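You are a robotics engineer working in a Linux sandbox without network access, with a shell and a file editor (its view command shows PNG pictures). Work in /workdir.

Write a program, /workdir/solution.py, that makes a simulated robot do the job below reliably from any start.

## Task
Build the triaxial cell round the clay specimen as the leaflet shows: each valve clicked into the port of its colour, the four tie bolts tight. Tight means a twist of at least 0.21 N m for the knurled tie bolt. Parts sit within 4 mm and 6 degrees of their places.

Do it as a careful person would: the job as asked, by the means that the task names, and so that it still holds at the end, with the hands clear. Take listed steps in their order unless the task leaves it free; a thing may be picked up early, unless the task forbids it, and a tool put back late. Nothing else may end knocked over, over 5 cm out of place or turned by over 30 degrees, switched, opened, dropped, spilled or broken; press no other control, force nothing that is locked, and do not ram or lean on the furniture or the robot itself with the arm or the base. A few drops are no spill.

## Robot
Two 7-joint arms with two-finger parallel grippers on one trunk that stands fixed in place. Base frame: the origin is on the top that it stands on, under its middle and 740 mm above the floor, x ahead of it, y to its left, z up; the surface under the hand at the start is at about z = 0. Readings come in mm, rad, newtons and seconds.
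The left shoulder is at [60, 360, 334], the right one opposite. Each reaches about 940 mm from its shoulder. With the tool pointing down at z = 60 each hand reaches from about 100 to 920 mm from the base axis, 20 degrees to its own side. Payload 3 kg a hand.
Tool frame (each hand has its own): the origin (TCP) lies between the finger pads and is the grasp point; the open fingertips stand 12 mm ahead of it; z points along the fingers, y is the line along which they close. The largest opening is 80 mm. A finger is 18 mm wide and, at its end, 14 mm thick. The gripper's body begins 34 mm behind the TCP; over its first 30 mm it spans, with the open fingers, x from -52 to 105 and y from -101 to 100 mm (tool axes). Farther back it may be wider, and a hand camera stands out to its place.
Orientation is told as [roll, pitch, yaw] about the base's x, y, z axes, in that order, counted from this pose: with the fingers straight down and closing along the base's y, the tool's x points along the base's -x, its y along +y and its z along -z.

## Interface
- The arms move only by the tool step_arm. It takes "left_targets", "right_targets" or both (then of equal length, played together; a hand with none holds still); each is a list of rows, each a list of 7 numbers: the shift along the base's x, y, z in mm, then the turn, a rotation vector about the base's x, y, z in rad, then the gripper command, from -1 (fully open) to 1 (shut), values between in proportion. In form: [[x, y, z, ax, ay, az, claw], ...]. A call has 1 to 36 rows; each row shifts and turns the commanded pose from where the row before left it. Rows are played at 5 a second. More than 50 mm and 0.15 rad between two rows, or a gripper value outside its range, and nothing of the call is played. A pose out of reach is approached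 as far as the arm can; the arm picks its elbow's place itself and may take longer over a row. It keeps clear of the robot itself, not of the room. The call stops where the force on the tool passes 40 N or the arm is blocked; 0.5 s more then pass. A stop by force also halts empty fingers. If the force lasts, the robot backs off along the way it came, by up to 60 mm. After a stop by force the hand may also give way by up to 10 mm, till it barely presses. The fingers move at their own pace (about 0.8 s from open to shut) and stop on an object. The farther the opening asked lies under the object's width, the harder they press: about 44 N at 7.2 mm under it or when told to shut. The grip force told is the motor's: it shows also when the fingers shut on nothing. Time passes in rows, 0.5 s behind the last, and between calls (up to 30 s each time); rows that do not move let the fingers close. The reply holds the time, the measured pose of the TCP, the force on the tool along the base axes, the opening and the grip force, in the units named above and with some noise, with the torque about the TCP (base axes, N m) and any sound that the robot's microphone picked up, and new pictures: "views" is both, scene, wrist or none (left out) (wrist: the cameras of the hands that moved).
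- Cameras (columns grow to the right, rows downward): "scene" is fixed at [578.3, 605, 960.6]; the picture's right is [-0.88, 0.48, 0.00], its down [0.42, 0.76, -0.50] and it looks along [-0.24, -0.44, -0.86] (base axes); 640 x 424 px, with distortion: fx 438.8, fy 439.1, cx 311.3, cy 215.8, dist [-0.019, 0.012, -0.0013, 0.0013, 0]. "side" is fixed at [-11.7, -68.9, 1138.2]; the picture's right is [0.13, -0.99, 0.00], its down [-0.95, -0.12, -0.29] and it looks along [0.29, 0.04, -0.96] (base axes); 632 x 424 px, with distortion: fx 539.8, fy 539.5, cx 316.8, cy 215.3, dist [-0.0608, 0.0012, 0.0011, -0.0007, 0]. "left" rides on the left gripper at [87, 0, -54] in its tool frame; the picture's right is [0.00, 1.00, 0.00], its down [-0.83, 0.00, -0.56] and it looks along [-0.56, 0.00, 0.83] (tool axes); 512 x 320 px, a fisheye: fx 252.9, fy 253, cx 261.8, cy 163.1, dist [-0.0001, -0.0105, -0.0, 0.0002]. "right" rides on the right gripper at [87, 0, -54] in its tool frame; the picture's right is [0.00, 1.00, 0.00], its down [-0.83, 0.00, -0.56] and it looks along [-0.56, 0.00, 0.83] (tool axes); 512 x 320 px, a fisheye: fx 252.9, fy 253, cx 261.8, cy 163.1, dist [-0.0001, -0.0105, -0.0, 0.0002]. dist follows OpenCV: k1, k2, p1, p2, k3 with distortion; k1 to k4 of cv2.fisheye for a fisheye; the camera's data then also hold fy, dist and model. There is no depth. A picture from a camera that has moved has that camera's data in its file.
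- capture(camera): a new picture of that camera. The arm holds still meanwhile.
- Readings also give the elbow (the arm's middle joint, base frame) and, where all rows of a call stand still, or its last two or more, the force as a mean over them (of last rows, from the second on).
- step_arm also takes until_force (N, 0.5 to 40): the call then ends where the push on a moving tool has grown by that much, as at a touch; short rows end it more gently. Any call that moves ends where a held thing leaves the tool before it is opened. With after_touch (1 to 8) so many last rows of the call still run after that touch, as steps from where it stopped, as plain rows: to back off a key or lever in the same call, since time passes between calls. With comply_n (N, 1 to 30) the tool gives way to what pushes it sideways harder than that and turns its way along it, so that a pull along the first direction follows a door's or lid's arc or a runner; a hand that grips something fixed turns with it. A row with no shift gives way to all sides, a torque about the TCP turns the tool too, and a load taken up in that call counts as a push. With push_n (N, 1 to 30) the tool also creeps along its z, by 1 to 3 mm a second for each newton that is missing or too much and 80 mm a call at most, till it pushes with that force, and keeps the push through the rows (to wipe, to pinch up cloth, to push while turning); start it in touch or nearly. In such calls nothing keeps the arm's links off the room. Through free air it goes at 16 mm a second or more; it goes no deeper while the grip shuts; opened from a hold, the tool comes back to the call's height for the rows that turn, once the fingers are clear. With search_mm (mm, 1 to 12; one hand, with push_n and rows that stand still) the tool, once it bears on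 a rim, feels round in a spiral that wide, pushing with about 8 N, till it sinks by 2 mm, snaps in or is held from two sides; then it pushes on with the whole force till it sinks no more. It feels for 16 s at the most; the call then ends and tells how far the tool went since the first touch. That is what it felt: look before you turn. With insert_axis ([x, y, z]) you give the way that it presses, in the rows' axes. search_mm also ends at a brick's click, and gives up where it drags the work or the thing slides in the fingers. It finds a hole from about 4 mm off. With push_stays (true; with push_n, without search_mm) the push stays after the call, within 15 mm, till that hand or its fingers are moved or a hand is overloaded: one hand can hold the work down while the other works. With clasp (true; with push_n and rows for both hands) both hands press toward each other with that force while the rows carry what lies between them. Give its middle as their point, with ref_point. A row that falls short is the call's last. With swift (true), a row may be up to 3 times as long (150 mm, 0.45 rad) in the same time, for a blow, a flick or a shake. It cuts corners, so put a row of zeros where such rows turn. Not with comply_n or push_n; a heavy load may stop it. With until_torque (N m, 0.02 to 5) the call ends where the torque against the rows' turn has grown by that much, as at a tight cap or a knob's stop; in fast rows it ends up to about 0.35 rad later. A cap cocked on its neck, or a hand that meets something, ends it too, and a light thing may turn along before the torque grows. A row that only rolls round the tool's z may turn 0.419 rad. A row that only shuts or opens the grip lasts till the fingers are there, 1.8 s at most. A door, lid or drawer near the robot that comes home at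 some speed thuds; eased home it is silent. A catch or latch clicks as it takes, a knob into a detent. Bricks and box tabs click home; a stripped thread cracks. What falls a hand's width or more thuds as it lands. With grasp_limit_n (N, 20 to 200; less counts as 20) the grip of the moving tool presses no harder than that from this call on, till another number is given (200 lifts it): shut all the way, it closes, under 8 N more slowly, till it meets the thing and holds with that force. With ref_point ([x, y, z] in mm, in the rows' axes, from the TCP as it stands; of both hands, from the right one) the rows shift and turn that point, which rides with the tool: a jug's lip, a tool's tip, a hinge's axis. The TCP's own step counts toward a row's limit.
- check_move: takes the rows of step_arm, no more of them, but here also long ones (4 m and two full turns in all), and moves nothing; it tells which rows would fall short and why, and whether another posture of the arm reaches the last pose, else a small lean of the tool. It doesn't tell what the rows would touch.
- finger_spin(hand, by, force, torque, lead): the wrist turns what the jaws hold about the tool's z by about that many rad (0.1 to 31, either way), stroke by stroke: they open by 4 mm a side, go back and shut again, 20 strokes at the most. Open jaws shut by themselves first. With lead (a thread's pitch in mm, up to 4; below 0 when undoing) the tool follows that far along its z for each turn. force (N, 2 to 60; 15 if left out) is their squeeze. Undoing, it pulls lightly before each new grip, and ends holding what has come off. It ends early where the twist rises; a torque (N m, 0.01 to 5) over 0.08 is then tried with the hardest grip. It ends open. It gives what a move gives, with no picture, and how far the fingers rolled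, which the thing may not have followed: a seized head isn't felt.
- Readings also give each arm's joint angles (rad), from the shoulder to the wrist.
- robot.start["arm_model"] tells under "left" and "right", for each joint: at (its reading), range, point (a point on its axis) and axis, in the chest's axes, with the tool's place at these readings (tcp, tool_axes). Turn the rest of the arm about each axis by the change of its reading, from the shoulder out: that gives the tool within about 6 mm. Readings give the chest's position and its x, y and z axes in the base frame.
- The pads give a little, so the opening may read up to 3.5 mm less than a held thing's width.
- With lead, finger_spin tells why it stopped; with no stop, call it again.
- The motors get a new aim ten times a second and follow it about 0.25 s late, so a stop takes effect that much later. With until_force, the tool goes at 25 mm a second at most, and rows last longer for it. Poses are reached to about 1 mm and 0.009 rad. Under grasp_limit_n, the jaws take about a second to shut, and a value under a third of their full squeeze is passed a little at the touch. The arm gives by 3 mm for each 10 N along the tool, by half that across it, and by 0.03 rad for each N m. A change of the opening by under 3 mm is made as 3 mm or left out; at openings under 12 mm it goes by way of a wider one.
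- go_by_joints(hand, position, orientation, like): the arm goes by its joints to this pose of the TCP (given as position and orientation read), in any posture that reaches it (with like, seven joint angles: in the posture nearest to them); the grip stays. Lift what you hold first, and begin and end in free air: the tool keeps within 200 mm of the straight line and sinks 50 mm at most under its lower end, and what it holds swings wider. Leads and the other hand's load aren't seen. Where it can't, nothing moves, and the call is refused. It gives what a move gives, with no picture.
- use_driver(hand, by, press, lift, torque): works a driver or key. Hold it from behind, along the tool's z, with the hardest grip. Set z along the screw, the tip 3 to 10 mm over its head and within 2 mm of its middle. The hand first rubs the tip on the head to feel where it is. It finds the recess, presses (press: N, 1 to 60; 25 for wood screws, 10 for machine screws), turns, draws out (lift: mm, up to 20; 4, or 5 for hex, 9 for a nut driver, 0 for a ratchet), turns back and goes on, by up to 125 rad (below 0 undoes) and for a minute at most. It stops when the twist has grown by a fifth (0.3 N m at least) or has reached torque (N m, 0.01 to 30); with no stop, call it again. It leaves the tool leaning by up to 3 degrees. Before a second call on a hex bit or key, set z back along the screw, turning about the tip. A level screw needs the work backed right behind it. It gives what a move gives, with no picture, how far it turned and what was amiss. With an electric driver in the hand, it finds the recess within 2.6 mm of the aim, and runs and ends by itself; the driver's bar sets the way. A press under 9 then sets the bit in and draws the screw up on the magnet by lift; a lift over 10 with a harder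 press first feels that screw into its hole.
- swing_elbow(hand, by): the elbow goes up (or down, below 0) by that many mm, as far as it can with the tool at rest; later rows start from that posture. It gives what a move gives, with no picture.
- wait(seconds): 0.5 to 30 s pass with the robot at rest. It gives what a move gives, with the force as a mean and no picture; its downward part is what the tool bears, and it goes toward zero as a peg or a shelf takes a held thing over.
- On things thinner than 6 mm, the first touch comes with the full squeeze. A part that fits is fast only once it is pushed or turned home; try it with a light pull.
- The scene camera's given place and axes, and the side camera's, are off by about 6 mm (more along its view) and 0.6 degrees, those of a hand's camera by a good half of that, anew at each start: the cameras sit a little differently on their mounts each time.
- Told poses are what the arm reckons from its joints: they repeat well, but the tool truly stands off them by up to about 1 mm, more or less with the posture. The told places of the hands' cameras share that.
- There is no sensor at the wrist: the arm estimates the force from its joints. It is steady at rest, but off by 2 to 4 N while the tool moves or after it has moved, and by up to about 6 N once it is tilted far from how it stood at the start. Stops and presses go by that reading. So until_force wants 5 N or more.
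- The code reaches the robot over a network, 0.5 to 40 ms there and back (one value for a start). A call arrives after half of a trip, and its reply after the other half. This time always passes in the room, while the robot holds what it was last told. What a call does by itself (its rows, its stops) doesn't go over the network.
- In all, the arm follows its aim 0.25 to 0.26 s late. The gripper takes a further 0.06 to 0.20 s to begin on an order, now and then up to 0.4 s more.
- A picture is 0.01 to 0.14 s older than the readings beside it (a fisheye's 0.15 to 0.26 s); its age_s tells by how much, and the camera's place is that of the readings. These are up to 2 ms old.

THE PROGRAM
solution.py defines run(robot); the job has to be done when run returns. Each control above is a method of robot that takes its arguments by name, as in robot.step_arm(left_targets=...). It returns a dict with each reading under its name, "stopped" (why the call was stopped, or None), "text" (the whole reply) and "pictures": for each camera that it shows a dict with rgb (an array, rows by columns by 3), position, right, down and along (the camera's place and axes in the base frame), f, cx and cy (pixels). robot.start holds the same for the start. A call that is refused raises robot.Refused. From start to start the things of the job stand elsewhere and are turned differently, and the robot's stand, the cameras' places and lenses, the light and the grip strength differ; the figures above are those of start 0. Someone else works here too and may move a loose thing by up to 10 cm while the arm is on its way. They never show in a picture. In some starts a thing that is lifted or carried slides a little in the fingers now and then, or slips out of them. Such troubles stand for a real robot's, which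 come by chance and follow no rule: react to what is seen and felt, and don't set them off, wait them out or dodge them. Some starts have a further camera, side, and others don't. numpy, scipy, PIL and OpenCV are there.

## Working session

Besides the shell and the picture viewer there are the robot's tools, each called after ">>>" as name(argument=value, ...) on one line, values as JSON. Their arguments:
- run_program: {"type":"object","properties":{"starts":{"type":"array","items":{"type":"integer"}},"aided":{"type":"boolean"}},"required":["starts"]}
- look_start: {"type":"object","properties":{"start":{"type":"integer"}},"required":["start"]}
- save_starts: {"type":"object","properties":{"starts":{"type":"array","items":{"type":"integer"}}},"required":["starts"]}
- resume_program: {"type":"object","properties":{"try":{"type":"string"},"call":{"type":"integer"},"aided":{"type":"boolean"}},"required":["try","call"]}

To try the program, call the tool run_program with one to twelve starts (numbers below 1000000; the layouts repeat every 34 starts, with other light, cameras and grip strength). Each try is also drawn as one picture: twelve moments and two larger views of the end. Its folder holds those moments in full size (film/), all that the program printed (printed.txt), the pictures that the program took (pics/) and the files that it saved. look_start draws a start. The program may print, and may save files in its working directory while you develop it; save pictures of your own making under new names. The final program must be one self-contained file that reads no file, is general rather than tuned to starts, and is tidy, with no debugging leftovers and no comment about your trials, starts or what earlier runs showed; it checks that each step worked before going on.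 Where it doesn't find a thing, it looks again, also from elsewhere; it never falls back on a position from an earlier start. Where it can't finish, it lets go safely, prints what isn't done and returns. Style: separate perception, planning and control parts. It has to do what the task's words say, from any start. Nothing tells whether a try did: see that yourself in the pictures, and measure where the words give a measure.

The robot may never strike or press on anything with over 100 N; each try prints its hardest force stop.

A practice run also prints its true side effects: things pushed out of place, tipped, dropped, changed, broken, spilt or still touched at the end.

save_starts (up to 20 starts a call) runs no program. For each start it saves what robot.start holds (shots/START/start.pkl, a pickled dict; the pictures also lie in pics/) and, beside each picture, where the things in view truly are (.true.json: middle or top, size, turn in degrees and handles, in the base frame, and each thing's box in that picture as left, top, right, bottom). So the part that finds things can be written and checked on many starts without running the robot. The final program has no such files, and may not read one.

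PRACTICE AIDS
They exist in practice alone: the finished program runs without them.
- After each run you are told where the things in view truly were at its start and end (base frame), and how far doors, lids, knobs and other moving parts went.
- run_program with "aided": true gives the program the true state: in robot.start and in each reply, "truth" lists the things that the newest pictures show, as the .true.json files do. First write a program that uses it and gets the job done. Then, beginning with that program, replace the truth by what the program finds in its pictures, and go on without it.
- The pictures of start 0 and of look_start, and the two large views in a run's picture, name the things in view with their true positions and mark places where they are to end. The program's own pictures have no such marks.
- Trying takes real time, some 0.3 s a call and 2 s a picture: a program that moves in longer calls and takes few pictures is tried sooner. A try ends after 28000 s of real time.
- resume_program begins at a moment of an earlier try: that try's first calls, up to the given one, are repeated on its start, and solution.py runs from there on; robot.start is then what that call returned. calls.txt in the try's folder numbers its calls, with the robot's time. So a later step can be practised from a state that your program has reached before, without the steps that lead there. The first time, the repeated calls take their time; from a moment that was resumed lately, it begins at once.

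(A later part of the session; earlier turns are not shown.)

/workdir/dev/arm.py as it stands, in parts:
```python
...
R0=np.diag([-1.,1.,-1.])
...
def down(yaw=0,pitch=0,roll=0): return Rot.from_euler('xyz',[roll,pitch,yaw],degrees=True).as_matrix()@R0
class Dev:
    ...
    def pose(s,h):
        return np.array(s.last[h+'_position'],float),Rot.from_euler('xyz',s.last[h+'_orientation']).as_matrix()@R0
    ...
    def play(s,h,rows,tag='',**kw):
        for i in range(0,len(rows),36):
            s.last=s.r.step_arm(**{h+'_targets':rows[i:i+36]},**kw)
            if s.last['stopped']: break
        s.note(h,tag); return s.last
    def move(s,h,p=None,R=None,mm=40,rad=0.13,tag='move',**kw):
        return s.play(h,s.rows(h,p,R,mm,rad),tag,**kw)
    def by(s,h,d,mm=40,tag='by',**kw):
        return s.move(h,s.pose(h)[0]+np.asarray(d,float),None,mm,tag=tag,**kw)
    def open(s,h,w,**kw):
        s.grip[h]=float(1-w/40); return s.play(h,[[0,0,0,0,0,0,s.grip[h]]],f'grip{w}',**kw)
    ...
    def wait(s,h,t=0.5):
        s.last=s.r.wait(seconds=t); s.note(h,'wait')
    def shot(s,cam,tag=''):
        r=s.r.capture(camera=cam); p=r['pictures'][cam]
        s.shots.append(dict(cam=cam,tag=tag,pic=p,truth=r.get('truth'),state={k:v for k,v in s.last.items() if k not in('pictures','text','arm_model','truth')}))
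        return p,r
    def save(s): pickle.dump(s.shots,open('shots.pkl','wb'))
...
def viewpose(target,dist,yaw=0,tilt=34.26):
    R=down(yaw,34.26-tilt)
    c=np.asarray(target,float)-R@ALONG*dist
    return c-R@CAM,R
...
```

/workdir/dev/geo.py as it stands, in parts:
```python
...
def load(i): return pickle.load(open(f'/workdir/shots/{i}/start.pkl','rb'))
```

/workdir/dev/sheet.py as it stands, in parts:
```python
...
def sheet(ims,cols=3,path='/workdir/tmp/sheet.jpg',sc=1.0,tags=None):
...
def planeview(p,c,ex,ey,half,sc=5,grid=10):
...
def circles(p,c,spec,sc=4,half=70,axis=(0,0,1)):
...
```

View /workdir/tmp/sheet.jpg

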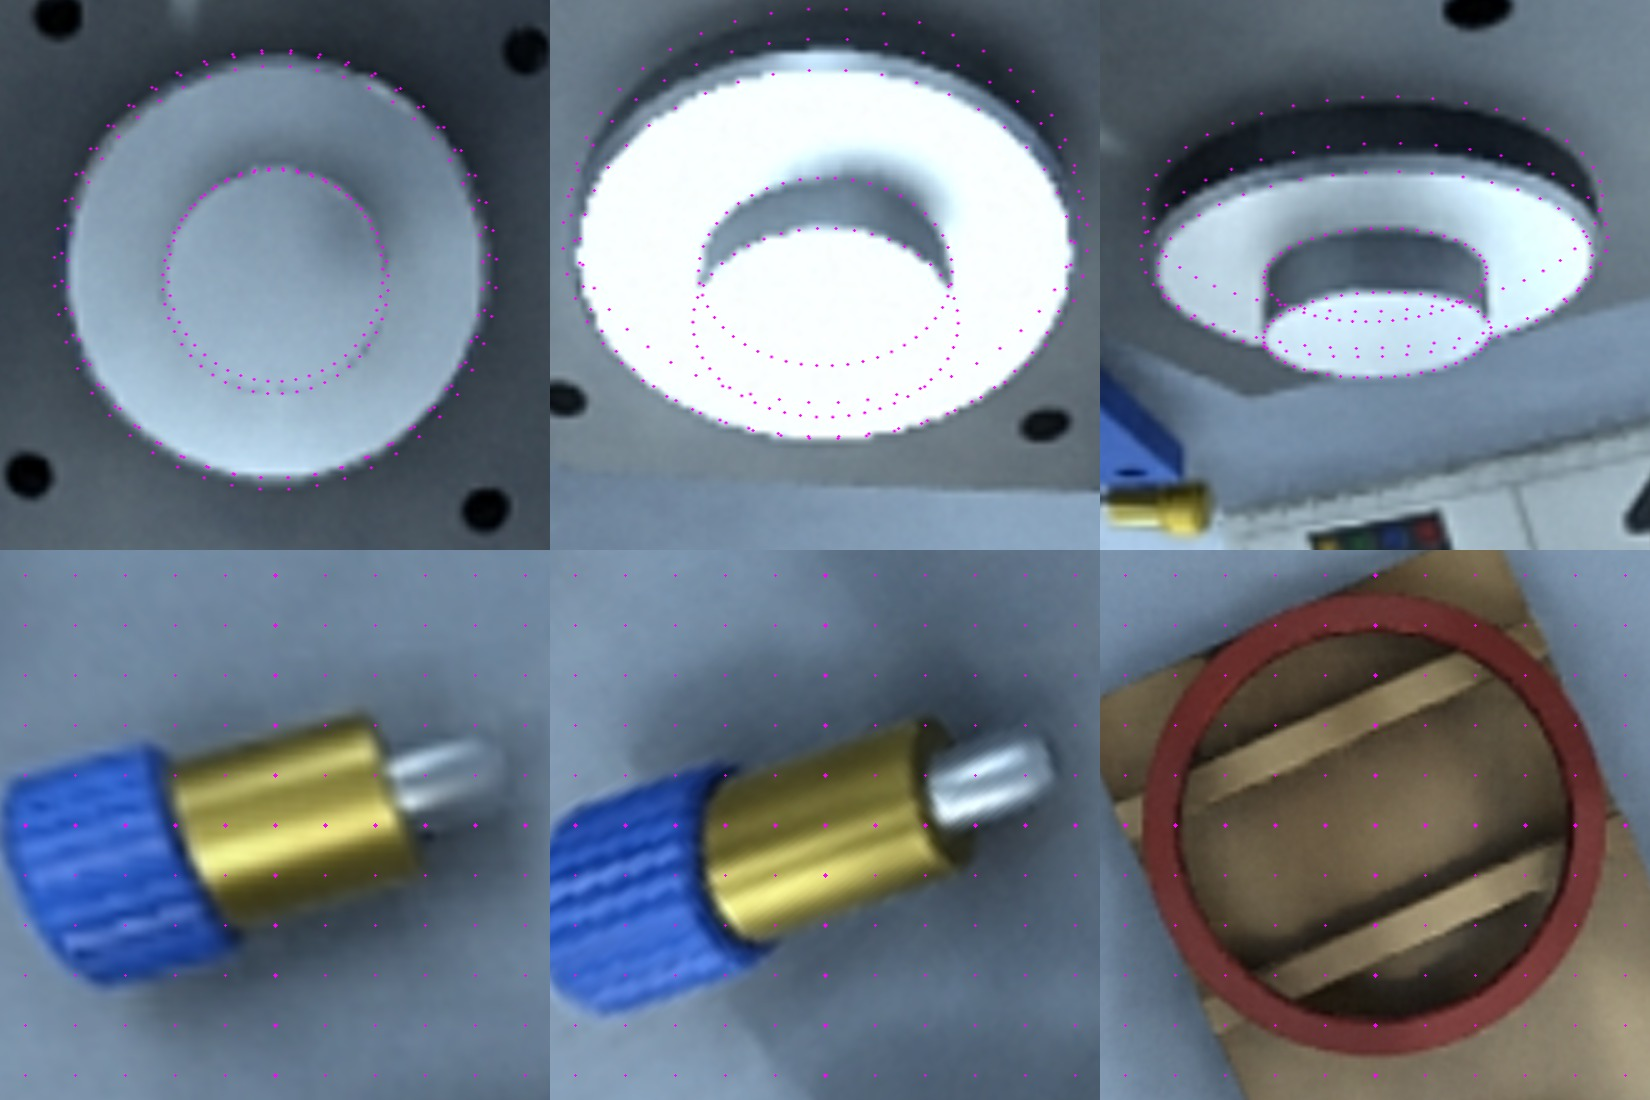

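```bash
cd /workdir/dev; cat > meas3.py <<'E'
from geo import *
from sheet import *
S=pickle.load(open('/workdir/tmp/S13.pkl','rb')); P=[s['pic'] for s in S]
ims=[]
ims.append(circles(P[8],[448,303,0.8],[(19,0),(19,21),(9,21)],5,45))
ch=[492,412,0.8]
sp=[(46,0),(46,140),(40,140),(46,25),(46,31),(46,109),(46,115)]
ims.append(circles(P[9],ch,sp,3,75))
ims.append(circles(P[10],ch,sp,3,75))
ims.append(planeview(P[5],[300,410,6],[np.cos(np.radians(-66)),np.sin(np.radians(-66)),0],[-np.sin(np.radians(-66)),np.cos(np.radians(-66)),0],150,1.5,10))
# right camera: calibrate roughly on the base holes
from scipy.optimize import least_squares
ims.append(planeview(P[12],[373,-62,22],[np.cos(np.radians(-26)),np.sin(np.radians(-26)),0],[-np.sin(np.radians(-26)),np.cos(np.radians(-26)),0],75,3,10))
ims.append(circles(P[13],[373,-62,0],[(15,22),(15,46),(6.5,46)],5,45))
ims.append(circles(P[15],[423,-348,0],[(13,0),(13,22)],9,25))
ims.append(circles(P[16],[294,-254,0],[(14,197),(14,181),(4,150)],5,45))
ims.append(circles(P[16],[244,-255,0],[(6,121),(6,45)],9,25))
sheet(ims,3)
E
python3 meas3.py
```

```text
(no output)
```

View /workdir/tmp/sheet.jpg

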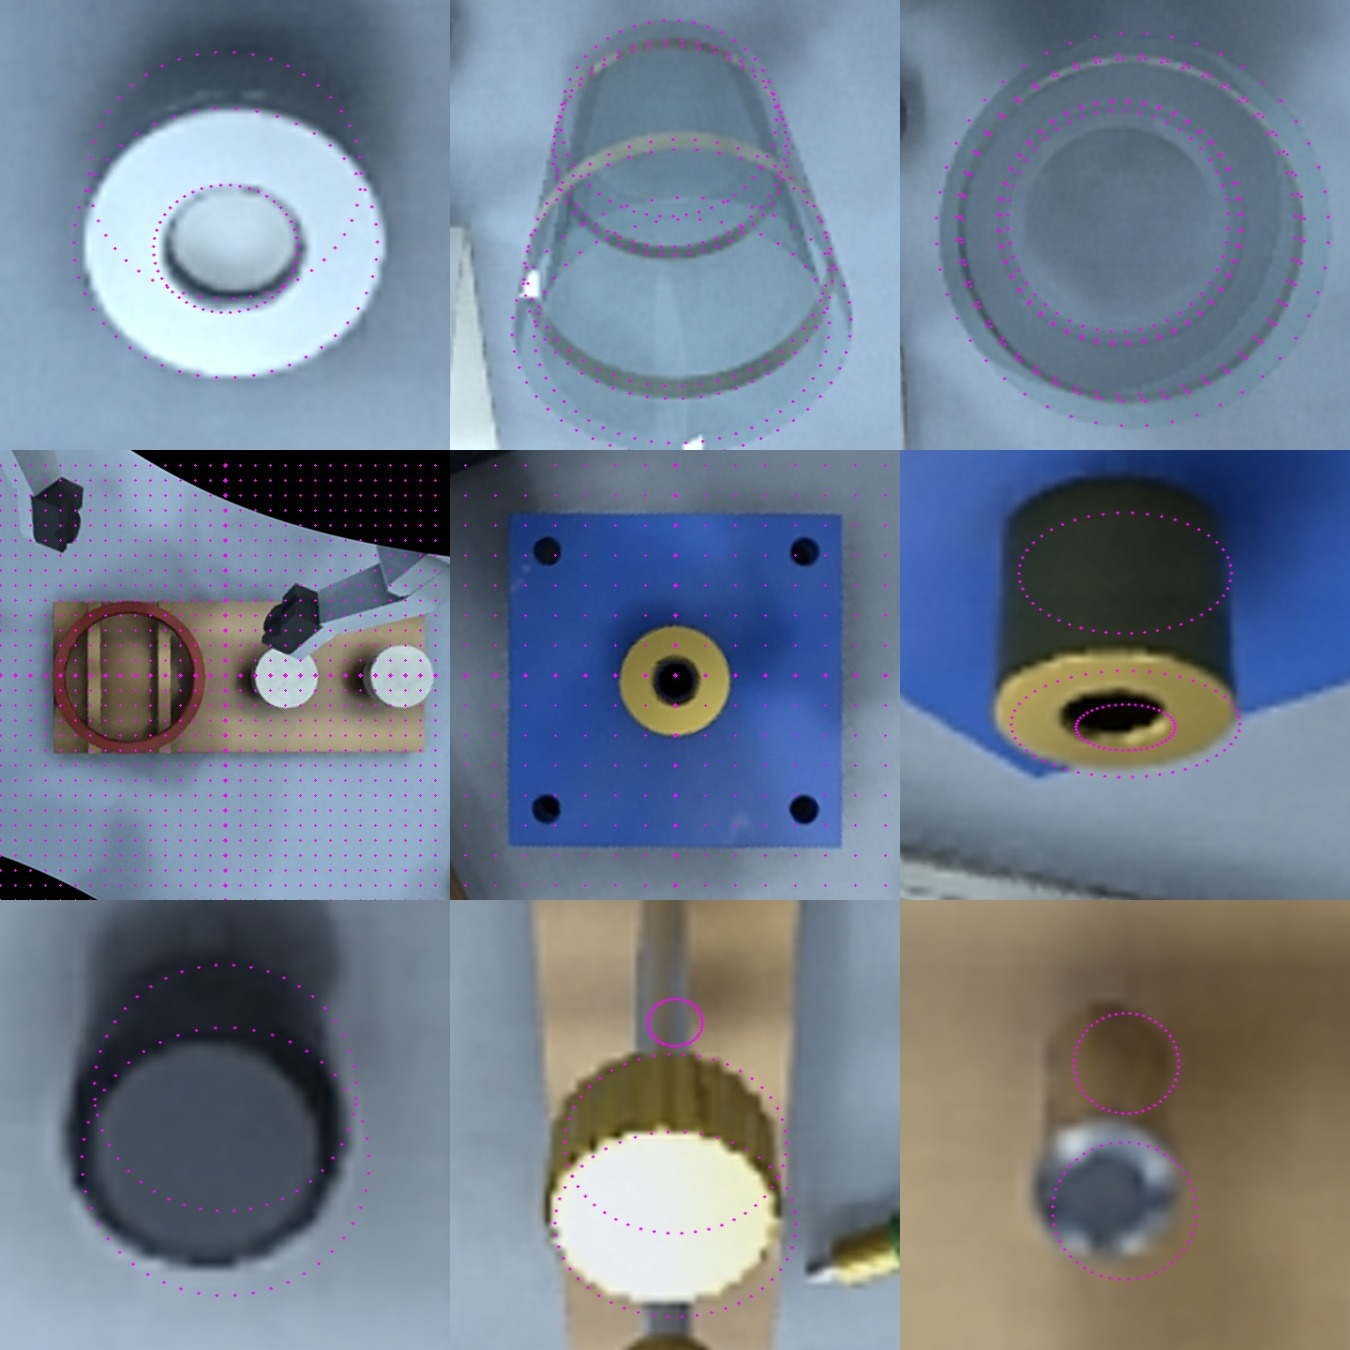

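```bash
cd /workdir; cat > solution.py <<'E'
import sys,os,time; sys.path.insert(0,'/workdir/dev')
import numpy as np
from arm import *
def run(robot):
    d=Dev(robot)
    def chk(h,p,R):
        t=time.time()
        p0,Q=d.pose(h); w=Rot.from_matrix(R@Q.T).as_rotvec()
        r=robot.check_move(**{h+'_targets':[[*map(float,np.array(p)-p0),*map(float,w),-1]]})
        print(h,p,round(time.time()-t,2),{k:v for k,v in r.items() if k!='text'},r['text'])
    d.move('left',[450,360,380],down())
    d.move('right',[450,-360,380],down())
    chk('left',[400,300,100],down())
    chk('left',[203,473,20],down())
    chk('left',[250,473,20],down())
    chk('left',[13,217,50],down())
    chk('right',[13,217,50],down(90))
    chk('right',[100,232,50],down(60))
    chk('right',[194,378,20],down(80))
    chk('right',[100,0,20],down(0))
    chk('right',[59,-137,20],down(0))
    chk('left',[59,-137,20],down(0))
    chk('right',[450,360,380],down(0))
    chk('right',[450,-360,380],down(170))
    # let the left camera look at the right hand from several sides
    Q=Rot.note=None
E
sed -i 's/    Q=Rot.note=None/    Dev.note=lambda s,h,tag="": print(tag,s.last["stopped"]) if s.last["stopped"] else None/' solution.py
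cat >> solution.py <<'E'
    d.move('right',[400,-120,330],down())
    d.move('left',*viewpose([400,-120,380],330,-90,80))
    d.wait('left'); d.shot('left','side')
    d.move('right',[400,-120,330],down(90)); d.shot('left','side90')
    d.move('right',[400,-120,330],down(0)); d.move('right',[400,-120,330],down(-90)); d.shot('left','side-90')
    for w in (40,20,0):
        d.open('right',w); d.wait('right'); d.shot('right',f'w{w}')
    d.shot('left','shut')
    d.save()
E
```

```text
(no output)
```

>>> run_program(starts=[13])

```text
start 13: the program ran to its end; ended at 26 s after 33 calls; force stops 0; side effects: none; picture: runs/005_start13/film.png
truly, at the start (base frame, mm): cell base middle [310.0, 121.0, 22.0], turned -94.0 degrees; porous stone middle [311.0, 381.0, 20.0], turned -66.0 degrees; porous stone middle [340.0, 317.0, 20.0], turned -66.0 degrees; clay specimen middle [163.0, 208.0, 38.0], turned 99.0 degrees; specimen top cap middle [448.0, 303.0, 11.0], turned -99.0 degrees; seal ring middle [273.0, 468.0, 20.0], turned -66.0 degrees; clear chamber middle [487.0, 404.0, 70.0], turned 73.0 degrees; top plate middle [373.0, -62.0, 23.0], turned -26.0 degrees; loading piston middle [244.0, -255.0, 64.0], turned -89.0 degrees; piston anvil middle [423.0, -348.0, 11.0], turned -126.0 degrees; red valve middle [262.0, -326.0, 9.0], turned -33.0 degrees; blue valve middle [176.0, 61.0, 9.0], turned 175.0 degrees; green valve middle [463.0, -186.0, 9.0], turned 9.0 degrees; yellow valve middle [488.0, -93.0, 9.0], turned -45.0 degrees; knurled tie bolt middle [294.0, -254.0, 102.0], turned -89.0 degrees; knurled tie bolt middle [344.0, -253.0, 102.0], turned -89.0 degrees
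truly, at the end (base frame, mm): cell base middle [310.0, 121.0, 22.0], turned -94.0 degrees; porous stone middle [311.0, 381.0, 20.0], turned -66.0 degrees; porous stone middle [340.0, 317.0, 20.0], turned -66.0 degrees; clay specimen middle [163.0, 208.0, 38.0], turned 99.0 degrees; specimen top cap middle [448.0, 303.0, 11.0], turned -99.0 degrees; seal ring middle [273.0, 468.0, 20.0], turned -66.0 degrees; clear chamber middle [487.0, 404.0, 70.0], turned 73.0 degrees; top plate middle [373.0, -62.0, 23.0], turned -26.0 degrees; loading piston middle [244.0, -255.0, 64.0], turned -89.0 degrees; piston anvil middle [423.0, -348.0, 11.0], turned -126.0 degrees; red valve middle [262.0, -326.0, 9.0], turned -33.0 degrees; blue valve middle [176.0, 61.0, 9.0], turned 175.0 degrees; green valve middle [463.0, -186.0, 9.0], turned 9.0 degrees; yellow valve middle [488.0, -93.0, 9.0], turned -45.0 degrees; knurled tie bolt middle [294.0, -254.0, 102.0], turned -89.0 degrees; knurled tie bolt middle [344.0, -253.0, 102.0], turned -89.0 degrees
ld meet the robot's body; short by 58.0 mm and 0.087 rad; no clear posture reaches the last pose from here)", 'pictures': {}} right hand would fall short: row 1 (row 1: the arm would meet the robot's body; short by 58.0 mm and 0.087 rad; no clear posture reaches the last pose from here)
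right [194, 378, 20] 0.33 {'stopped': None, 'right hand would fall short': "row 1 (row 1: the arm would meet the robot's body; short by 145.0 mm and 0.244 rad; no clear posture reaches the last pose from here)", 'pictures': {}} right hand would fall short: row 1 (row 1: the arm would meet the robot's body; short by 145.0 mm and 0.244 rad; no clear posture reaches the last pose from here)
right [100, 0, 20] 0.26 {'stopped': None, 'right hand would fall short': "row 1 (row 1: the arm would meet the robot's body; short by 71.0 mm and 0.0 rad; no clear posture reaches the last pose from here; it does with the tool turned by [-0.367, 0.367, 0.0] rad about the base axes)", 'pictures': {}} right hand would fall short: row 1 (row 1: the arm would meet the robot's body; short by 71.0 mm and 0.0 rad; no clear posture reaches the last pose from here; it does with the tool turned by [-0.367, 0.367, 0.0] rad about the base axes)
right [59, -137, 20] 0.17 {'stopped': None, 'right hand would fall short': 'row 1 (row 1: joint 2, 4 at its end (1 is at the shoulder); short by 313.0 mm and 0.0 rad; another posture of the arm reaches the last pose)', 'pictures': {}} right hand would fall short: row 1 (row 1: joint 2, 4 at its end (1 is at the shoulder); short by 313.0 mm and 0.0 rad; another posture of the arm reaches the last pose)
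left [59, -137, 20] 0.27 {'stopped': None, 'left hand would fall short': "row 1 (row 1: the arm would meet the robot's body; short by 24.0 mm and 0.0 rad; another posture of the arm reaches the last pose)", 'pictures': {}} left hand would fall short: row 1 (row 1: the arm would meet the robot's body; short by 24.0 mm and 0.0 rad; another posture of the arm reaches the last pose)
right [450, 360, 380] 0.28 {'stopped': None, 'right hand would fall short': 'row 1 (row 1: the arm would meet the other arm; short by 141.0 mm and 0.0 rad; no clear posture reaches the last pose from here)', 'pictures': {}} right hand would fall short: row 1 (row 1: the arm would meet the other arm; short by 141.0 mm and 0.0 rad; no clear posture reaches the last pose from here)
right [450, -360, 380] 0.05 {'stopped': None, 'every row is in reach': '', 'pictures': {}} every row is in reach
```

```bash
cd /workdir/dev; head -8 ../runs/005_start13/printed.txt | sed 's/{.*}} //' | cut -c1-300; python3 sheet.py 005 "[0,1,2,6,3,5]" 3 1.25
```

```text
[1.7] move left p=[449.9, 360.2, 380.7] o=[0.0, 0.0, 0.0] F=[-1.3, 0.8, -0.5] T=[-0.14, -0.26, -0.06] w=79.9 g=0.1 stop=None ["left joints allow a turn about the tool's z of: [4.538, -3.142]"]
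[3.0] move right p=[449.8, -360.2, 379.6] o=[0.003, -0.002, 0.0] F=[-0.3, -0.9, -1.0] T=[0.15, 0.07, -0.02] w=79.9 g=0.0 stop=None ["right joints allow a turn about the tool's z of: [3.142, -4.538]"]
left [400, 300, 100] 0.06 every row is in reach
left [203, 473, 20] 0.16 left hand would fall short: row 1 (row 1: joint 2, 4 at its end (1 is at the shoulder); short by 186.0 mm and 0.0 rad; another posture of the arm reaches the last pose)
left [250, 473, 20] 0.17 left hand would fall short: row 1 (row 1: joint 4 at its end (1 is at the shoulder); short by 116.0 mm and 0.0 rad; another posture of the arm reaches the last pose)
left [13, 217, 50] 0.17 left hand would fall short: row 1 (row 1: joint 4 at its end (1 is at the shoulder); short by 341.0 mm and 0.0 rad; no clear posture reaches the last pose from here)
right [13, 217, 50] 0.28 right hand would fall short: row 1 (row 1: the arm would meet the other arm; short by 65.0 mm and 0.14 rad; no clear posture reaches the last pose from here; it does with the tool turned by [0.192, 0.192, 0.0] rad about the base axes)
right [100, 232, 50] 0.32 right hand would fall short: row 1 (row 1: the arm would meet the robot's body; short by 58.0 mm and 0.087 rad; no clear posture reaches the last pose from here)
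```

View /workdir/tmp/sheet.jpg

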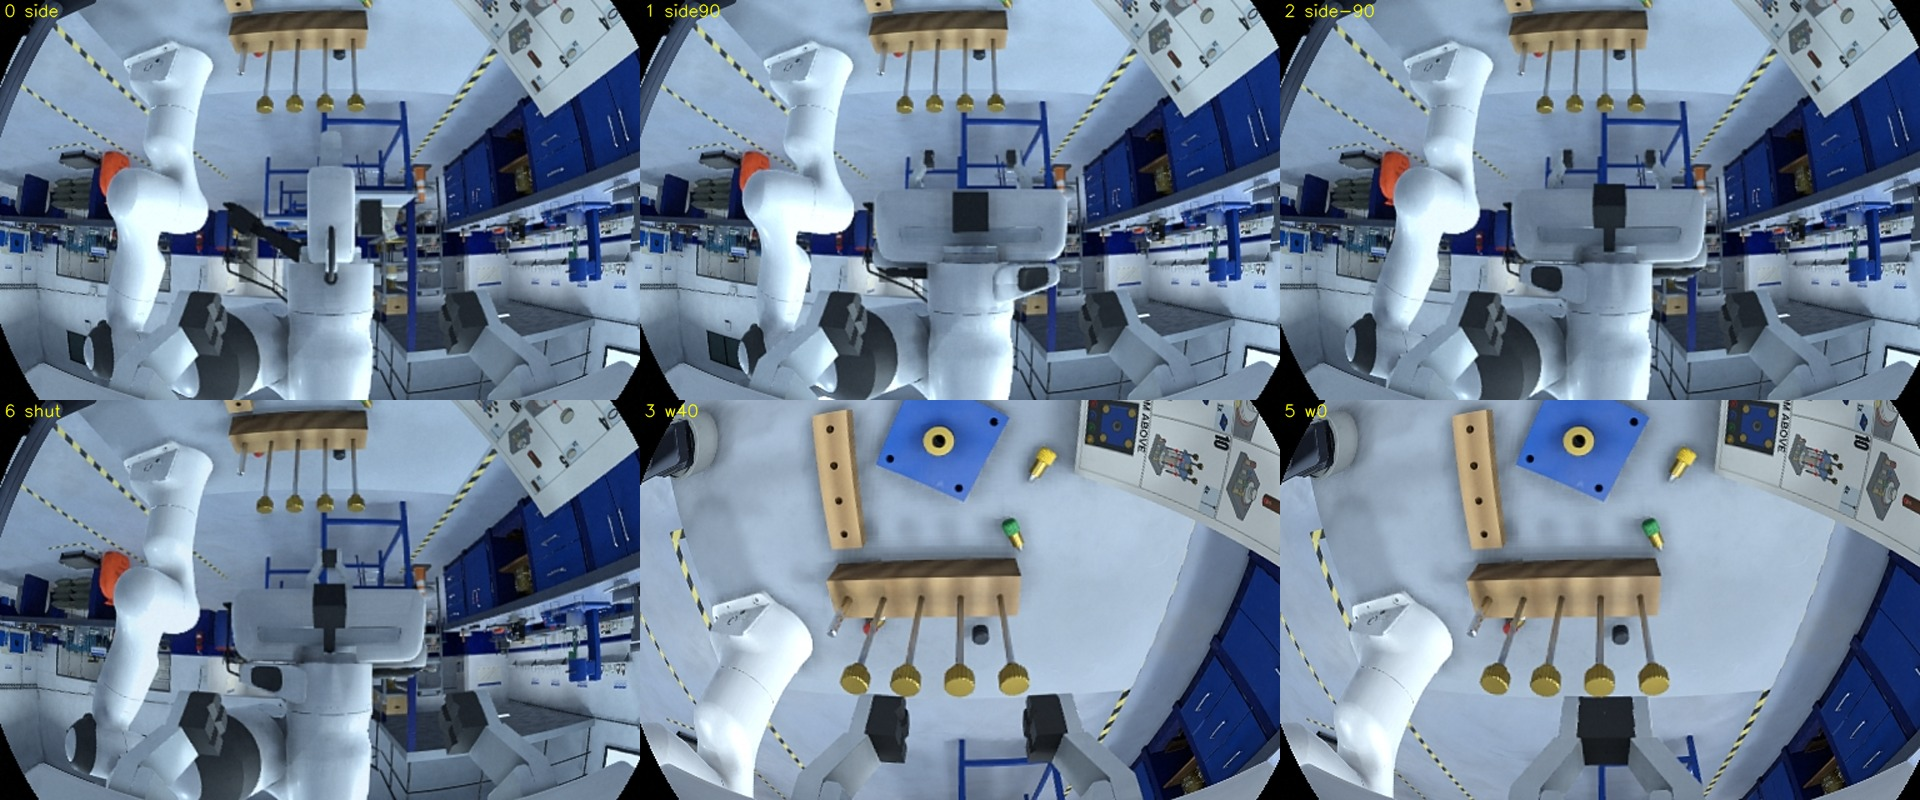

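```bash
cd /workdir/dev; cat > meas4.py <<'E'
from geo import *
from sheet import *
S=pickle.load(open('/workdir/runs/005_start13/shots.pkl','rb'))
ims=[]
for i in (0,1,2):
    s=S[i]; c=np.array(s['state']['right_position'])
    im=planeview(s['pic'],c+[0,0,100],[-1,0,0],[0,0,1],140,2.4,20)
    ims.append(im)
sheet(ims,3)
E
python3 meas4.py
```

```text
(no output)
```

View /workdir/tmp/sheet.jpg

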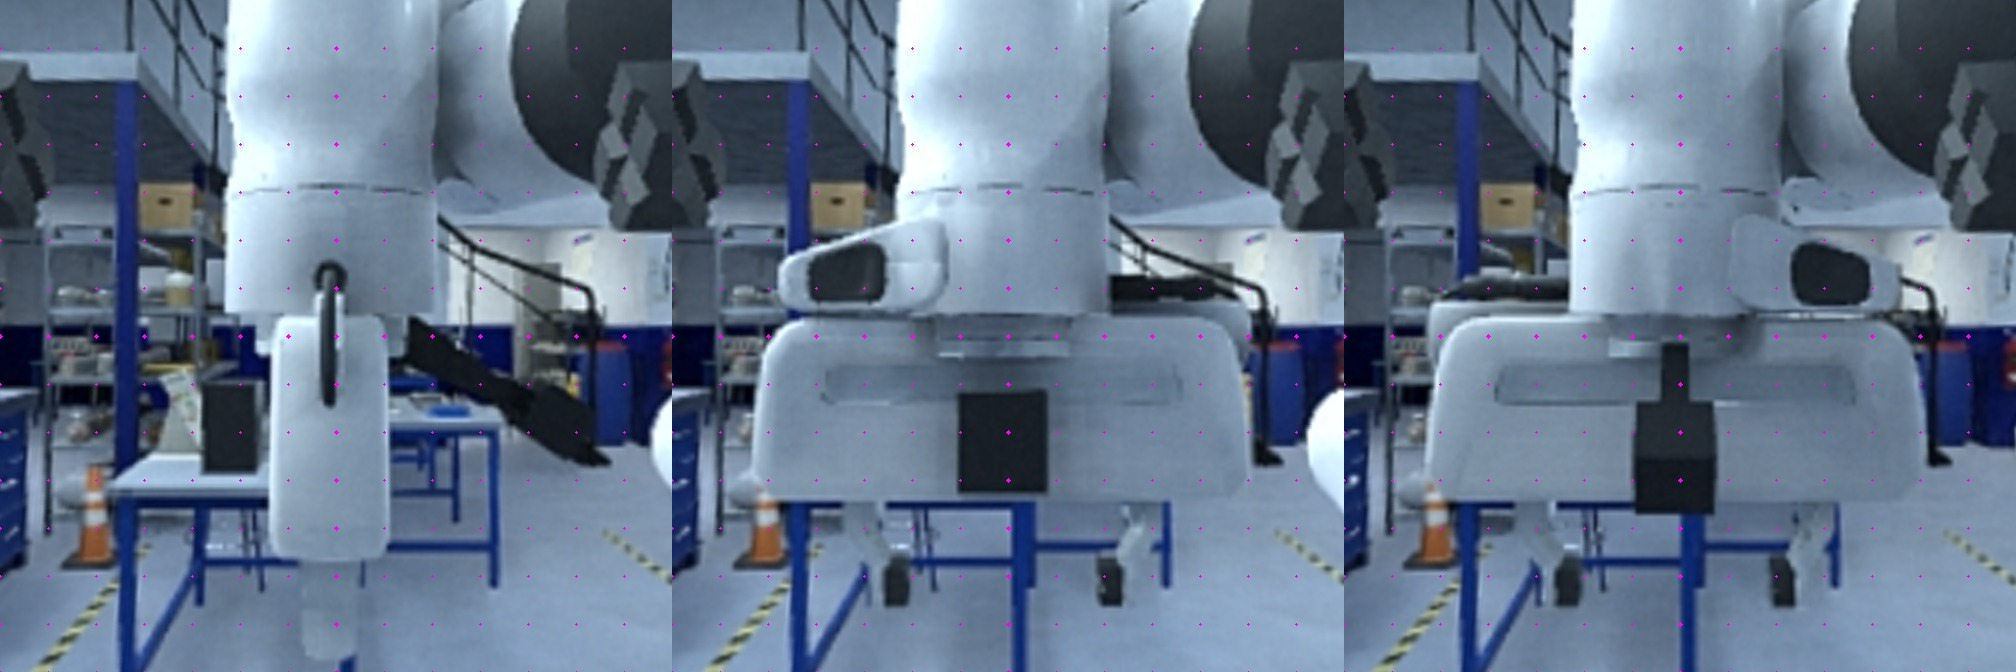

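```bash
cd /workdir; cat > dev/kin0.py <<'E'
import numpy as np
from scipy.spatial.transform import Rotation as Rot
class Kin:
    def __init__(s,start,h):
        m=start['arm_model'][h]; A=np.array(start['chest axes'],float).T; c=np.array(start['chest position'])
        s.at=np.array(m['at']); s.lim=np.array(m['range']); s.pt=np.array(m['point'])@A.T+c
        s.ax=np.array(m['axis'])@A.T; s.ax/=np.linalg.norm(s.ax,axis=1)[:,None]
        s.tcp=A@m['tcp']+c; s.R=A@np.array(m['tool_axes']).T
    def fk(s,q):
        R=np.eye(3); t=np.zeros(3); ax=[]; pt=[]
        for i in range(7):
            ax.append(R@s.ax[i]); pt.append(R@s.pt[i]+t)
            Ri=Rot.from_rotvec(s.ax[i]*(q[i]-s.at[i])).as_matrix()
            t=t+R@(s.pt[i]-Ri@s.pt[i]); R=R@Ri
        p=R@s.tcp+t; ax=np.array(ax); pt=np.array(pt)
        return p,R@s.R,np.vstack([np.cross(ax,p-pt).T/300,ax.T]),pt
    def ik(s,q,p,R,it=60):
        q=np.array(q,float)
        for _ in range(it):
            a,B,J,_=s.fk(q); e=np.r_[(p-a)/300,Rot.from_matrix(R@B.T).as_rotvec()]
            if np.linalg.norm(e)<1e-5: break
            dq=J.T@np.linalg.solve(J@J.T+1e-4*np.eye(6),e); dq*=min(1,0.3/np.abs(dq).max())
            q=np.clip(q+dq,s.lim[:,0],s.lim[:,1])
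        return q,np.linalg.norm(e)
E
cat > solution.py <<'E'
import sys,os,time; sys.path.insert(0,'/workdir/dev')
import numpy as np
from arm import *
from kin0 import *
np.set_printoptions(precision=3,suppress=True,linewidth=170)
Dev.note=lambda s,h,tag="": print(tag,s.last["stopped"]) if s.last["stopped"] else None
def run(robot):
    d=Dev(robot); h='left'; K=Kin(robot.start,h)
    Q=lambda: np.array(d.last[h+'_joint angles'])
    def mv(p,R):
        q=Q(); p0,R0_=d.pose(h); w=Rot.from_matrix(R@R0_.T).as_rotvec()
        for t in np.linspace(0,1,30)[1:]:
            q,_=K.ik(q,p0+(np.array(p)-p0)*t,Rot.from_rotvec(w*t).as_matrix()@R0_)
        d.move(h,p,R); a,B,_,_=K.fk(Q())
        print('mv',p,'got',Q(),'diff',Q()-q,'fk err',np.round(a-d.pose(h)[0],1))
    def gj(q):
        p,R,_,_=K.fk(q); t=d.last['clock']; tr=time.time()
        try:
            d.last=robot.go_by_joints(hand=h,position=p.tolist(),orientation=Rot.from_matrix(R@R0.T).as_euler('xyz').tolist(),like=list(map(float,q)))
            print('gj',np.array(q),'diff',Q()-q,'dt',round(d.last['clock']-t,1),round(time.time()-tr,1),d.last['stopped'],[x for x in d.last['text'].split('\n') if not x.startswith(('left_','right_','chest','clock'))])
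        except robot.Refused as e: print('refused',e)
    mv([450,360,380],down()); mv([450,360,380],down()); mv([400,100,380],down(60)); mv([400,100,280],down(60)); mv([350,600,300],down(-30)); mv([350,600,150],down(-30));mv([350,600,350],down(-30))
    q,e=K.ik(Q()+[0.8,0,-0.8,0,0,0,0],np.array([400,400,380.]),down()); gj(q)
    mv([400,400,380],down()); mv([400,400,379],down()); mv([400,400,280],down()); mv([400,400,380],down()); mv([400,300,380],down(40)); mv([400,400,380],down())
    q,e=K.ik(Q()+[-1.6,0,1.6,0,0,0,0],np.array([400,400,380.]),down()); gj(q)
    mv([400,400,380],down()); mv([400,400,280],down()); mv([400,400,380],down())
    q=Q(); q[0]-=1.0; gj(q)
    q=Q(); q[6]-=2.5; gj(q)
    q=Q(); q[6]+=0.05; gj(q)
    # settling
    p=np.array([300,700,300.]); R=down(20)
    for i in range(5):
        d.move(h,p,R); a,B=d.pose(h); print('settle',np.round(a-p,1),Rot.from_matrix(B@R.T).as_rotvec())
    for i in range(3):
        d.wait(h); a,B=d.pose(h); print('wait',np.round(a-p,1),Rot.from_matrix(B@R.T).as_rotvec())
    for i in range(8):
        d.play(h,[[0.3,0,0,0,0,0,-1]]); a,B=d.pose(h); print('creep',np.round(a-p,1),Rot.from_matrix(B@R.T).as_rotvec())
    # a target inside the chamber's space: is the room seen?
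    d.move(h,[487,404,400],down())
    print(robot.check_move(left_targets=[[0,0,-420,0,0,0,-1]])['text'])
E
```

```text
(no output)
```

>>> run_program(starts=[13])

```text
start 13: the program ran to its end; ended at 52 s after 39 calls; force stops 0; side effects: none; picture: runs/006_start13/film.png
truly, at the start (base frame, mm): cell base middle [310.0, 121.0, 22.0], turned -94.0 degrees; porous stone middle [311.0, 381.0, 20.0], turned -66.0 degrees; porous stone middle [340.0, 317.0, 20.0], turned -66.0 degrees; clay specimen middle [163.0, 208.0, 38.0], turned 99.0 degrees; specimen top cap middle [448.0, 303.0, 11.0], turned -99.0 degrees; seal ring middle [273.0, 468.0, 20.0], turned -66.0 degrees; clear chamber middle [487.0, 404.0, 70.0], turned 73.0 degrees; top plate middle [373.0, -62.0, 23.0], turned -26.0 degrees; loading piston middle [244.0, -255.0, 64.0], turned -89.0 degrees; piston anvil middle [423.0, -348.0, 11.0], turned -126.0 degrees; red valve middle [262.0, -326.0, 9.0], turned -33.0 degrees; blue valve middle [176.0, 61.0, 9.0], turned 175.0 degrees; green valve middle [463.0, -186.0, 9.0], turned 9.0 degrees; yellow valve middle [488.0, -93.0, 9.0], turned -45.0 degrees; knurled tie bolt middle [294.0, -254.0, 102.0], turned -89.0 degrees; knurled tie bolt middle [344.0, -253.0, 102.0], turned -89.0 degrees
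truly, at the end (base frame, mm): cell base middle [310.0, 121.0, 22.0], turned -94.0 degrees; porous stone middle [311.0, 381.0, 20.0], turned -66.0 degrees; porous stone middle [340.0, 317.0, 20.0], turned -66.0 degrees; clay specimen middle [163.0, 208.0, 38.0], turned 99.0 degrees; specimen top cap middle [448.0, 303.0, 11.0], turned -99.0 degrees; seal ring middle [273.0, 468.0, 20.0], turned -66.0 degrees; clear chamber middle [487.0, 404.0, 70.0], turned 73.0 degrees; top plate middle [373.0, -62.0, 23.0], turned -26.0 degrees; loading piston middle [244.0, -255.0, 64.0], turned -89.0 degrees; piston anvil middle [423.0, -348.0, 11.0], turned -126.0 degrees; red valve middle [262.0, -326.0, 9.0], turned -33.0 degrees; blue valve middle [176.0, 61.0, 9.0], turned 175.0 degrees; green valve middle [463.0, -186.0, 9.0], turned 9.0 degrees; yellow valve middle [488.0, -93.0, 9.0], turned -45.0 degrees; knurled tie bolt middle [294.0, -254.0, 102.0], turned -89.0 degrees; knurled tie bolt middle [344.0, -253.0, 102.0], turned -89.0 degrees
 err [0.1 0.1 0.5]
mv [400, 400, 379] got [ 0.323 -0.74  -0.367  2.576 -0.255  1.278  0.117] diff [-0.001 -0.004 -0.001  0.002 -0.001 -0.001 -0.004] fk err [0.  0.2 0.3]
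mv [400, 400, 280] got [ 0.298 -0.632 -0.422  2.766 -0.291  0.99   0.122] diff [-0.013  0.007  0.012 -0.001  0.014  0.001 -0.004] fk err [-0.3 -0.1 -0.6]
mv [400, 400, 380] got [ 0.318 -0.74  -0.358  2.576 -0.253  1.276  0.117] diff [ 0.007 -0.007 -0.003  0.004 -0.008 -0.004  0.003] fk err [-0.1 -0.1  0.2]
mv [400, 300, 380] got [ 0.258 -0.675 -0.075  2.573 -0.044  1.244  0.916] diff [ 0.003  0.001 -0.008  0.001  0.    -0.     0.001] fk err [ 0.1  0.4 -0.3]
mv [400, 400, 380] got [ 0.328 -0.738 -0.367  2.569 -0.257  1.285  0.117] diff [ 0.007 -0.002 -0.004 -0.002 -0.005  0.004 -0.003] fk err [0.1 0.3 0.2]
gj [-0.673 -0.77   0.457  2.567  0.324  1.305 -0.422] diff [ 0.024  0.006 -0.019  0.002 -0.015 -0.006  0.012] dt 2.3 1.0 None []
mv [400, 400, 380] got [-0.648 -0.764  0.438  2.569  0.309  1.297 -0.408] diff [ 0.002 -0.002 -0.     0.001 -0.    -0.003  0.   ] fk err [ 0.3 -0.3 -0.3]
mv [400, 400, 280] got [-0.637 -0.658  0.524  2.759  0.368  1.011 -0.415] diff [-0.002  0.008  0.001 -0.004 -0.005  0.002  0.   ] fk err [-0.3 -0.3 -0. ]
mv [400, 400, 380] got [-0.648 -0.766  0.436  2.569  0.311  1.3   -0.403] diff [ 0.    -0.004 -0.001  0.001  0.003  0.001  0.004] fk err [-0.1  0.3  0.2]
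gj [-1.648 -0.766  0.436  2.569  0.311  1.3   -0.403] diff [ 0.067  0.022 -0.054  0.002 -0.04  -0.01   0.036] dt 2.3 1.0 None []
gj [-1.581 -0.744  0.382  2.571  0.271  1.29  -2.867] diff [ 0.11   0.025 -0.089  0.003 -0.063 -0.016  0.057] dt 4.0 1.8 None []
gj [-1.471 -0.719  0.293  2.574  0.208  1.274 -2.76 ] diff [ 0.066  0.012 -0.054  0.002 -0.039 -0.009  0.034] dt 0.8 0.4 None []
settle [-0.2  0.3  0.3] [ 0.001 -0.002  0.005]
settle [-0.2  0.3  0.3] [ 0.001 -0.002 -0.   ]
settle [ 0.4 -0.8  0.4] [ 0.001 -0.002 -0.   ]
settle [ 0.   0.2 -0.9] [-0.004  0.006 -0.   ]
settle [-0.1  0.1  0.3] [ 0.001 -0.002 -0.   ]
wait [-0.1  0.1  0.2] [ 0.001 -0.002 -0.   ]
wait [-0.1  0.1  0.2] [ 0.001 -0.002 -0.   ]
wait [-0.1  0.1  0.2] [ 0.001 -0.002 -0.   ]
creep [-0.1  0.1  0.2] [ 0.001 -0.002 -0.   ]
creep [0.6 0.9 0.1] [ 0.001 -0.002 -0.   ]
creep [0.6 0.8 0.1] [ 0.001 -0.002 -0.   ]
creep [0.6 0.8 0.1] [ 0.001 -0.002 -0.   ]
creep [1.5 0.3 0.4] [ 0.001 -0.002 -0.   ]
creep [1.2 0.4 0.3] [ 0.001 -0.002 -0.   ]
creep [2.4 0.9 0. ] [ 0.001 -0.002 -0.   ]
creep [2.4 0.9 0.1] [ 0.001 -0.002 -0.   ]
every row is in reach
```

```bash
cd /workdir; cat $(ls -d runs/* | tail -1)/printed.txt | head -24 | cut -c1-260
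```

```text
mv [450, 360, 380] got [ 0.065 -0.525 -0.059  2.464 -0.03   1.201  0.023] diff [-0.004 -0.003  0.001  0.002  0.002  0.    -0.006] fk err [ 0.1  0.4 -0. ]
mv [450, 360, 380] got [ 0.065 -0.518 -0.056  2.457 -0.03   1.203  0.026] diff [-0.     0.004  0.001 -0.005  0.     0.002 -0.001] fk err [0.1 0.  0.1]
mv [400, 100, 380] got [ 0.056 -0.466  0.531  2.356  0.241  1.204  1.501] diff [-0.002 -0.001  0.007  0.003 -0.001 -0.004  0.007] fk err [-0.5 -0.3  0.2]
mv [400, 100, 280] got [ 0.051 -0.353  0.592  2.529  0.243  0.927  1.511] diff [ 0.003 -0.001 -0.002  0.002 -0.001  0.002 -0.001] fk err [-0.8 -0.2 -0.6]
mv [350, 600, 300] got [-0.094 -0.579 -0.576  2.639 -0.353  1.035 -0.929] diff [-0.009  0.007  0.007  0.001  0.008 -0.004 -0.007] fk err [-0.   0.  -0.5]
mv [350, 600, 150] got [ 0.003 -0.187 -0.749  2.791 -0.274  0.506 -1.021] diff [-0.009  0.002  0.011 -0.003 -0.002  0.005  0.001] fk err [ 0.2  0.7 -0. ]
mv [350, 600, 350] got [-0.082 -0.646 -0.538  2.552 -0.344  1.182 -0.916] diff [ 0.013 -0.009 -0.009  0.004 -0.014  0.     0.013] fk err [-0.1  0.1 -0.6]
gj [ 0.356 -0.745 -0.391  2.57  -0.272  1.288  0.14 ] diff [-0.031  0.012  0.026 -0.001  0.019 -0.003 -0.016] dt 2.2 1.3 None []
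mv [400, 400, 380] got [ 0.325 -0.74  -0.365  2.571 -0.253  1.281  0.119] diff [ 0.    -0.003  0.001 -0.     0.001 -0.001 -0.003] fk err [0.1 0.1 0.5]
mv [400, 400, 379] got [ 0.323 -0.74  -0.367  2.576 -0.255  1.278  0.117] diff [-0.001 -0.004 -0.001  0.002 -0.001 -0.001 -0.004] fk err [0.  0.2 0.3]
mv [400, 400, 280] got [ 0.298 -0.632 -0.422  2.766 -0.291  0.99   0.122] diff [-0.013  0.007  0.012 -0.001  0.014  0.001 -0.004] fk err [-0.3 -0.1 -0.6]
mv [400, 400, 380] got [ 0.318 -0.74  -0.358  2.576 -0.253  1.276  0.117] diff [ 0.007 -0.007 -0.003  0.004 -0.008 -0.004  0.003] fk err [-0.1 -0.1  0.2]
mv [400, 300, 380] got [ 0.258 -0.675 -0.075  2.573 -0.044  1.244  0.916] diff [ 0.003  0.001 -0.008  0.001  0.    -0.     0.001] fk err [ 0.1  0.4 -0.3]
mv [400, 400, 380] got [ 0.328 -0.738 -0.367  2.569 -0.257  1.285  0.117] diff [ 0.007 -0.002 -0.004 -0.002 -0.005  0.004 -0.003] fk err [0.1 0.3 0.2]
gj [-0.673 -0.77   0.457  2.567  0.324  1.305 -0.422] diff [ 0.024  0.006 -0.019  0.002 -0.015 -0.006  0.012] dt 2.3 1.0 None []
mv [400, 400, 380] got [-0.648 -0.764  0.438  2.569  0.309  1.297 -0.408] diff [ 0.002 -0.002 -0.     0.001 -0.    -0.003  0.   ] fk err [ 0.3 -0.3 -0.3]
mv [400, 400, 280] got [-0.637 -0.658  0.524  2.759  0.368  1.011 -0.415] diff [-0.002  0.008  0.001 -0.004 -0.005  0.002  0.   ] fk err [-0.3 -0.3 -0. ]
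mv [400, 400, 380] got [-0.648 -0.766  0.436  2.569  0.311  1.3   -0.403] diff [ 0.    -0.004 -0.001  0.001  0.003  0.001  0.004] fk err [-0.1  0.3  0.2]
gj [-1.648 -0.766  0.436  2.569  0.311  1.3   -0.403] diff [ 0.067  0.022 -0.054  0.002 -0.04  -0.01   0.036] dt 2.3 1.0 None []
gj [-1.581 -0.744  0.382  2.571  0.271  1.29  -2.867] diff [ 0.11   0.025 -0.089  0.003 -0.063 -0.016  0.057] dt 4.0 1.8 None []
gj [-1.471 -0.719  0.293  2.574  0.208  1.274 -2.76 ] diff [ 0.066  0.012 -0.054  0.002 -0.039 -0.009  0.034] dt 0.8 0.4 None []
settle [-0.2  0.3  0.3] [ 0.001 -0.002  0.005]
settle [-0.2  0.3  0.3] [ 0.001 -0.002 -0.   ]
settle [ 0.4 -0.8  0.4] [ 0.001 -0.002 -0.   ]
```

```bash
cd /workdir; cat > dev/exp.py <<'E'
import numpy as np
from arm import *
LOG=open('log.txt','w')
def log(*a): print(*a,file=LOG,flush=True)
def note(s,h,tag=''):
    l=s.last
    if tag in('up','over','q'): 
        if not l['stopped']: return
    extra=[x for x in l['text'].split('\n') if not x.startswith(('left_','right_','chest','clock','left joints','right joints'))]
    log(f"{tag} p={l[h+'_position']} F={l[h+'_wrist_force']} Tz={l[h+'_ft_torque'][2]} w={l[h+'_width']} g={l[h+'_gripper_force']} {' | '.join(extra)[:330]}")
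Dev.note=note
def truth(d,name=None,cam='side'):
    T=d.shot(cam,'truth')[1]['truth']
    if isinstance(T,dict): T=T.get('things',T)
    return [t for t in T if name is None or t['name']==name]
def show(d,*names):
    for t in truth(d):
        if t['name'] in names: log('   TRUE',t['name'],t['centre'],t['yaw'],t['tilt'],t['foot_top_z'])
def go(d,h,p,R,safe):
    q=d.pose(h)[0]; d.move(h,[q[0],q[1],safe],mm=25,tag='up'); d.move(h,[p[0],p[1],safe],R,mm=30,tag='over'); d.move(h,p,R,mm=20,tag='q'); settle(d,h,p,R)
def settle(d,h,p,R):
    for i in range(3):
        if np.linalg.norm(d.pose(h)[0]-p)<0.6: break
        d.move(h,p,R,tag='q')
def lower(d,h,dz,f=6,mm=2,tag='lower',**kw): return d.by(h,[0,0,-dz],mm=mm,tag=tag,until_force=f,**kw)
E
cat > solution.py <<'E'
import sys; sys.path.insert(0,'/workdir/dev')
from exp import *
def run(robot):
    d=Dev(robot); h='left'
    d.move('right',[450,-520,400],down(),tag='q')
    A=np.array([251.3,93.9]); at=lambda xy,z: np.array([xy[0],xy[1],z],float)
    d.open(h,0); go(d,h,at([380,250],25),down(),330); lower(d,h,20,tag='table'); d.wait(h); d.by(h,[0,0,30],tag='q')
    # ring
    c=np.array(truth(d,'seal ring')[0]['centre'][:2]); yaw=-11; R=down(yaw); u=R[:2,1]
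    d.open(h,22); go(d,h,at(c-u*42.5,30),R,120); d.shot(h,'ring pre'); d.open(h,0,grasp_limit_n=30); d.by(h,[0,0,40],mm=10); d.shot(h,'ring held')
    R=down(-60); u=R[:2,1]
    go(d,h,at(A-u*42.5,60),R,120); d.shot(h,'ring over'); lower(d,h,25,mm=1); d.shot(h,'ring down'); d.open(h,16); d.by(h,[0,0,40],mm=10); d.shot(h,'ring after'); show(d,'seal ring')
    def pp(name,zg,w,ztop,yaw=0,yaw2=-60,lim=30,k=0,safe=150):
        c=sorted([t['centre'] for t in truth(d,name)],key=lambda c:-c[1])[0][:2]
        d.open(h,w); go(d,h,at(c,zg),down(yaw),safe); d.open(h,0,grasp_limit_n=lim); d.by(h,[0,0,30],mm=10)
        go(d,h,at(A,ztop+10),down(yaw2),safe); d.shot(h,name+' over'); lower(d,h,20,mm=1); d.wait(h); d.open(h,w); d.by(h,[0,0,40],mm=10,tag='q'); show(d,name)
    pp('porous stone',30,55,57)
    pp('clay specimen',62,55,112.4,yaw=0,lim=20,safe=200)
    pp('porous stone',30,55,139.4,safe=200)
    pp('specimen top cap',16,55,148.7,yaw=-20,safe=200)
    c=np.array(truth(d,'clear chamber')[0]['centre'][:2]); R=down(0); u=R[:2,1]
    d.open(h,20); go(d,h,at(c-u*42.5,134),R,200); d.open(h,0,grasp_limit_n=200); d.by(h,[0,0,40],mm=10); d.shot(h,'chamber held')
    R=down(-60); u=R[:2,1]
    go(d,h,at(A-u*42.5,310),R,330); d.shot(h,'chamber over'); d.move(h,at(A-u*42.5,180),R,mm=10); lower(d,h,30,mm=1); d.wait(h); d.open(h,16); d.by(h,[0,0,60],mm=10); d.shot(h,'chamber after'); show(d,'clear chamber','seal ring','specimen top cap','cell base')
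    d.move(h,[400,450,380],down(),tag='q')
    d.save()
E
```

```text
(no output)
```

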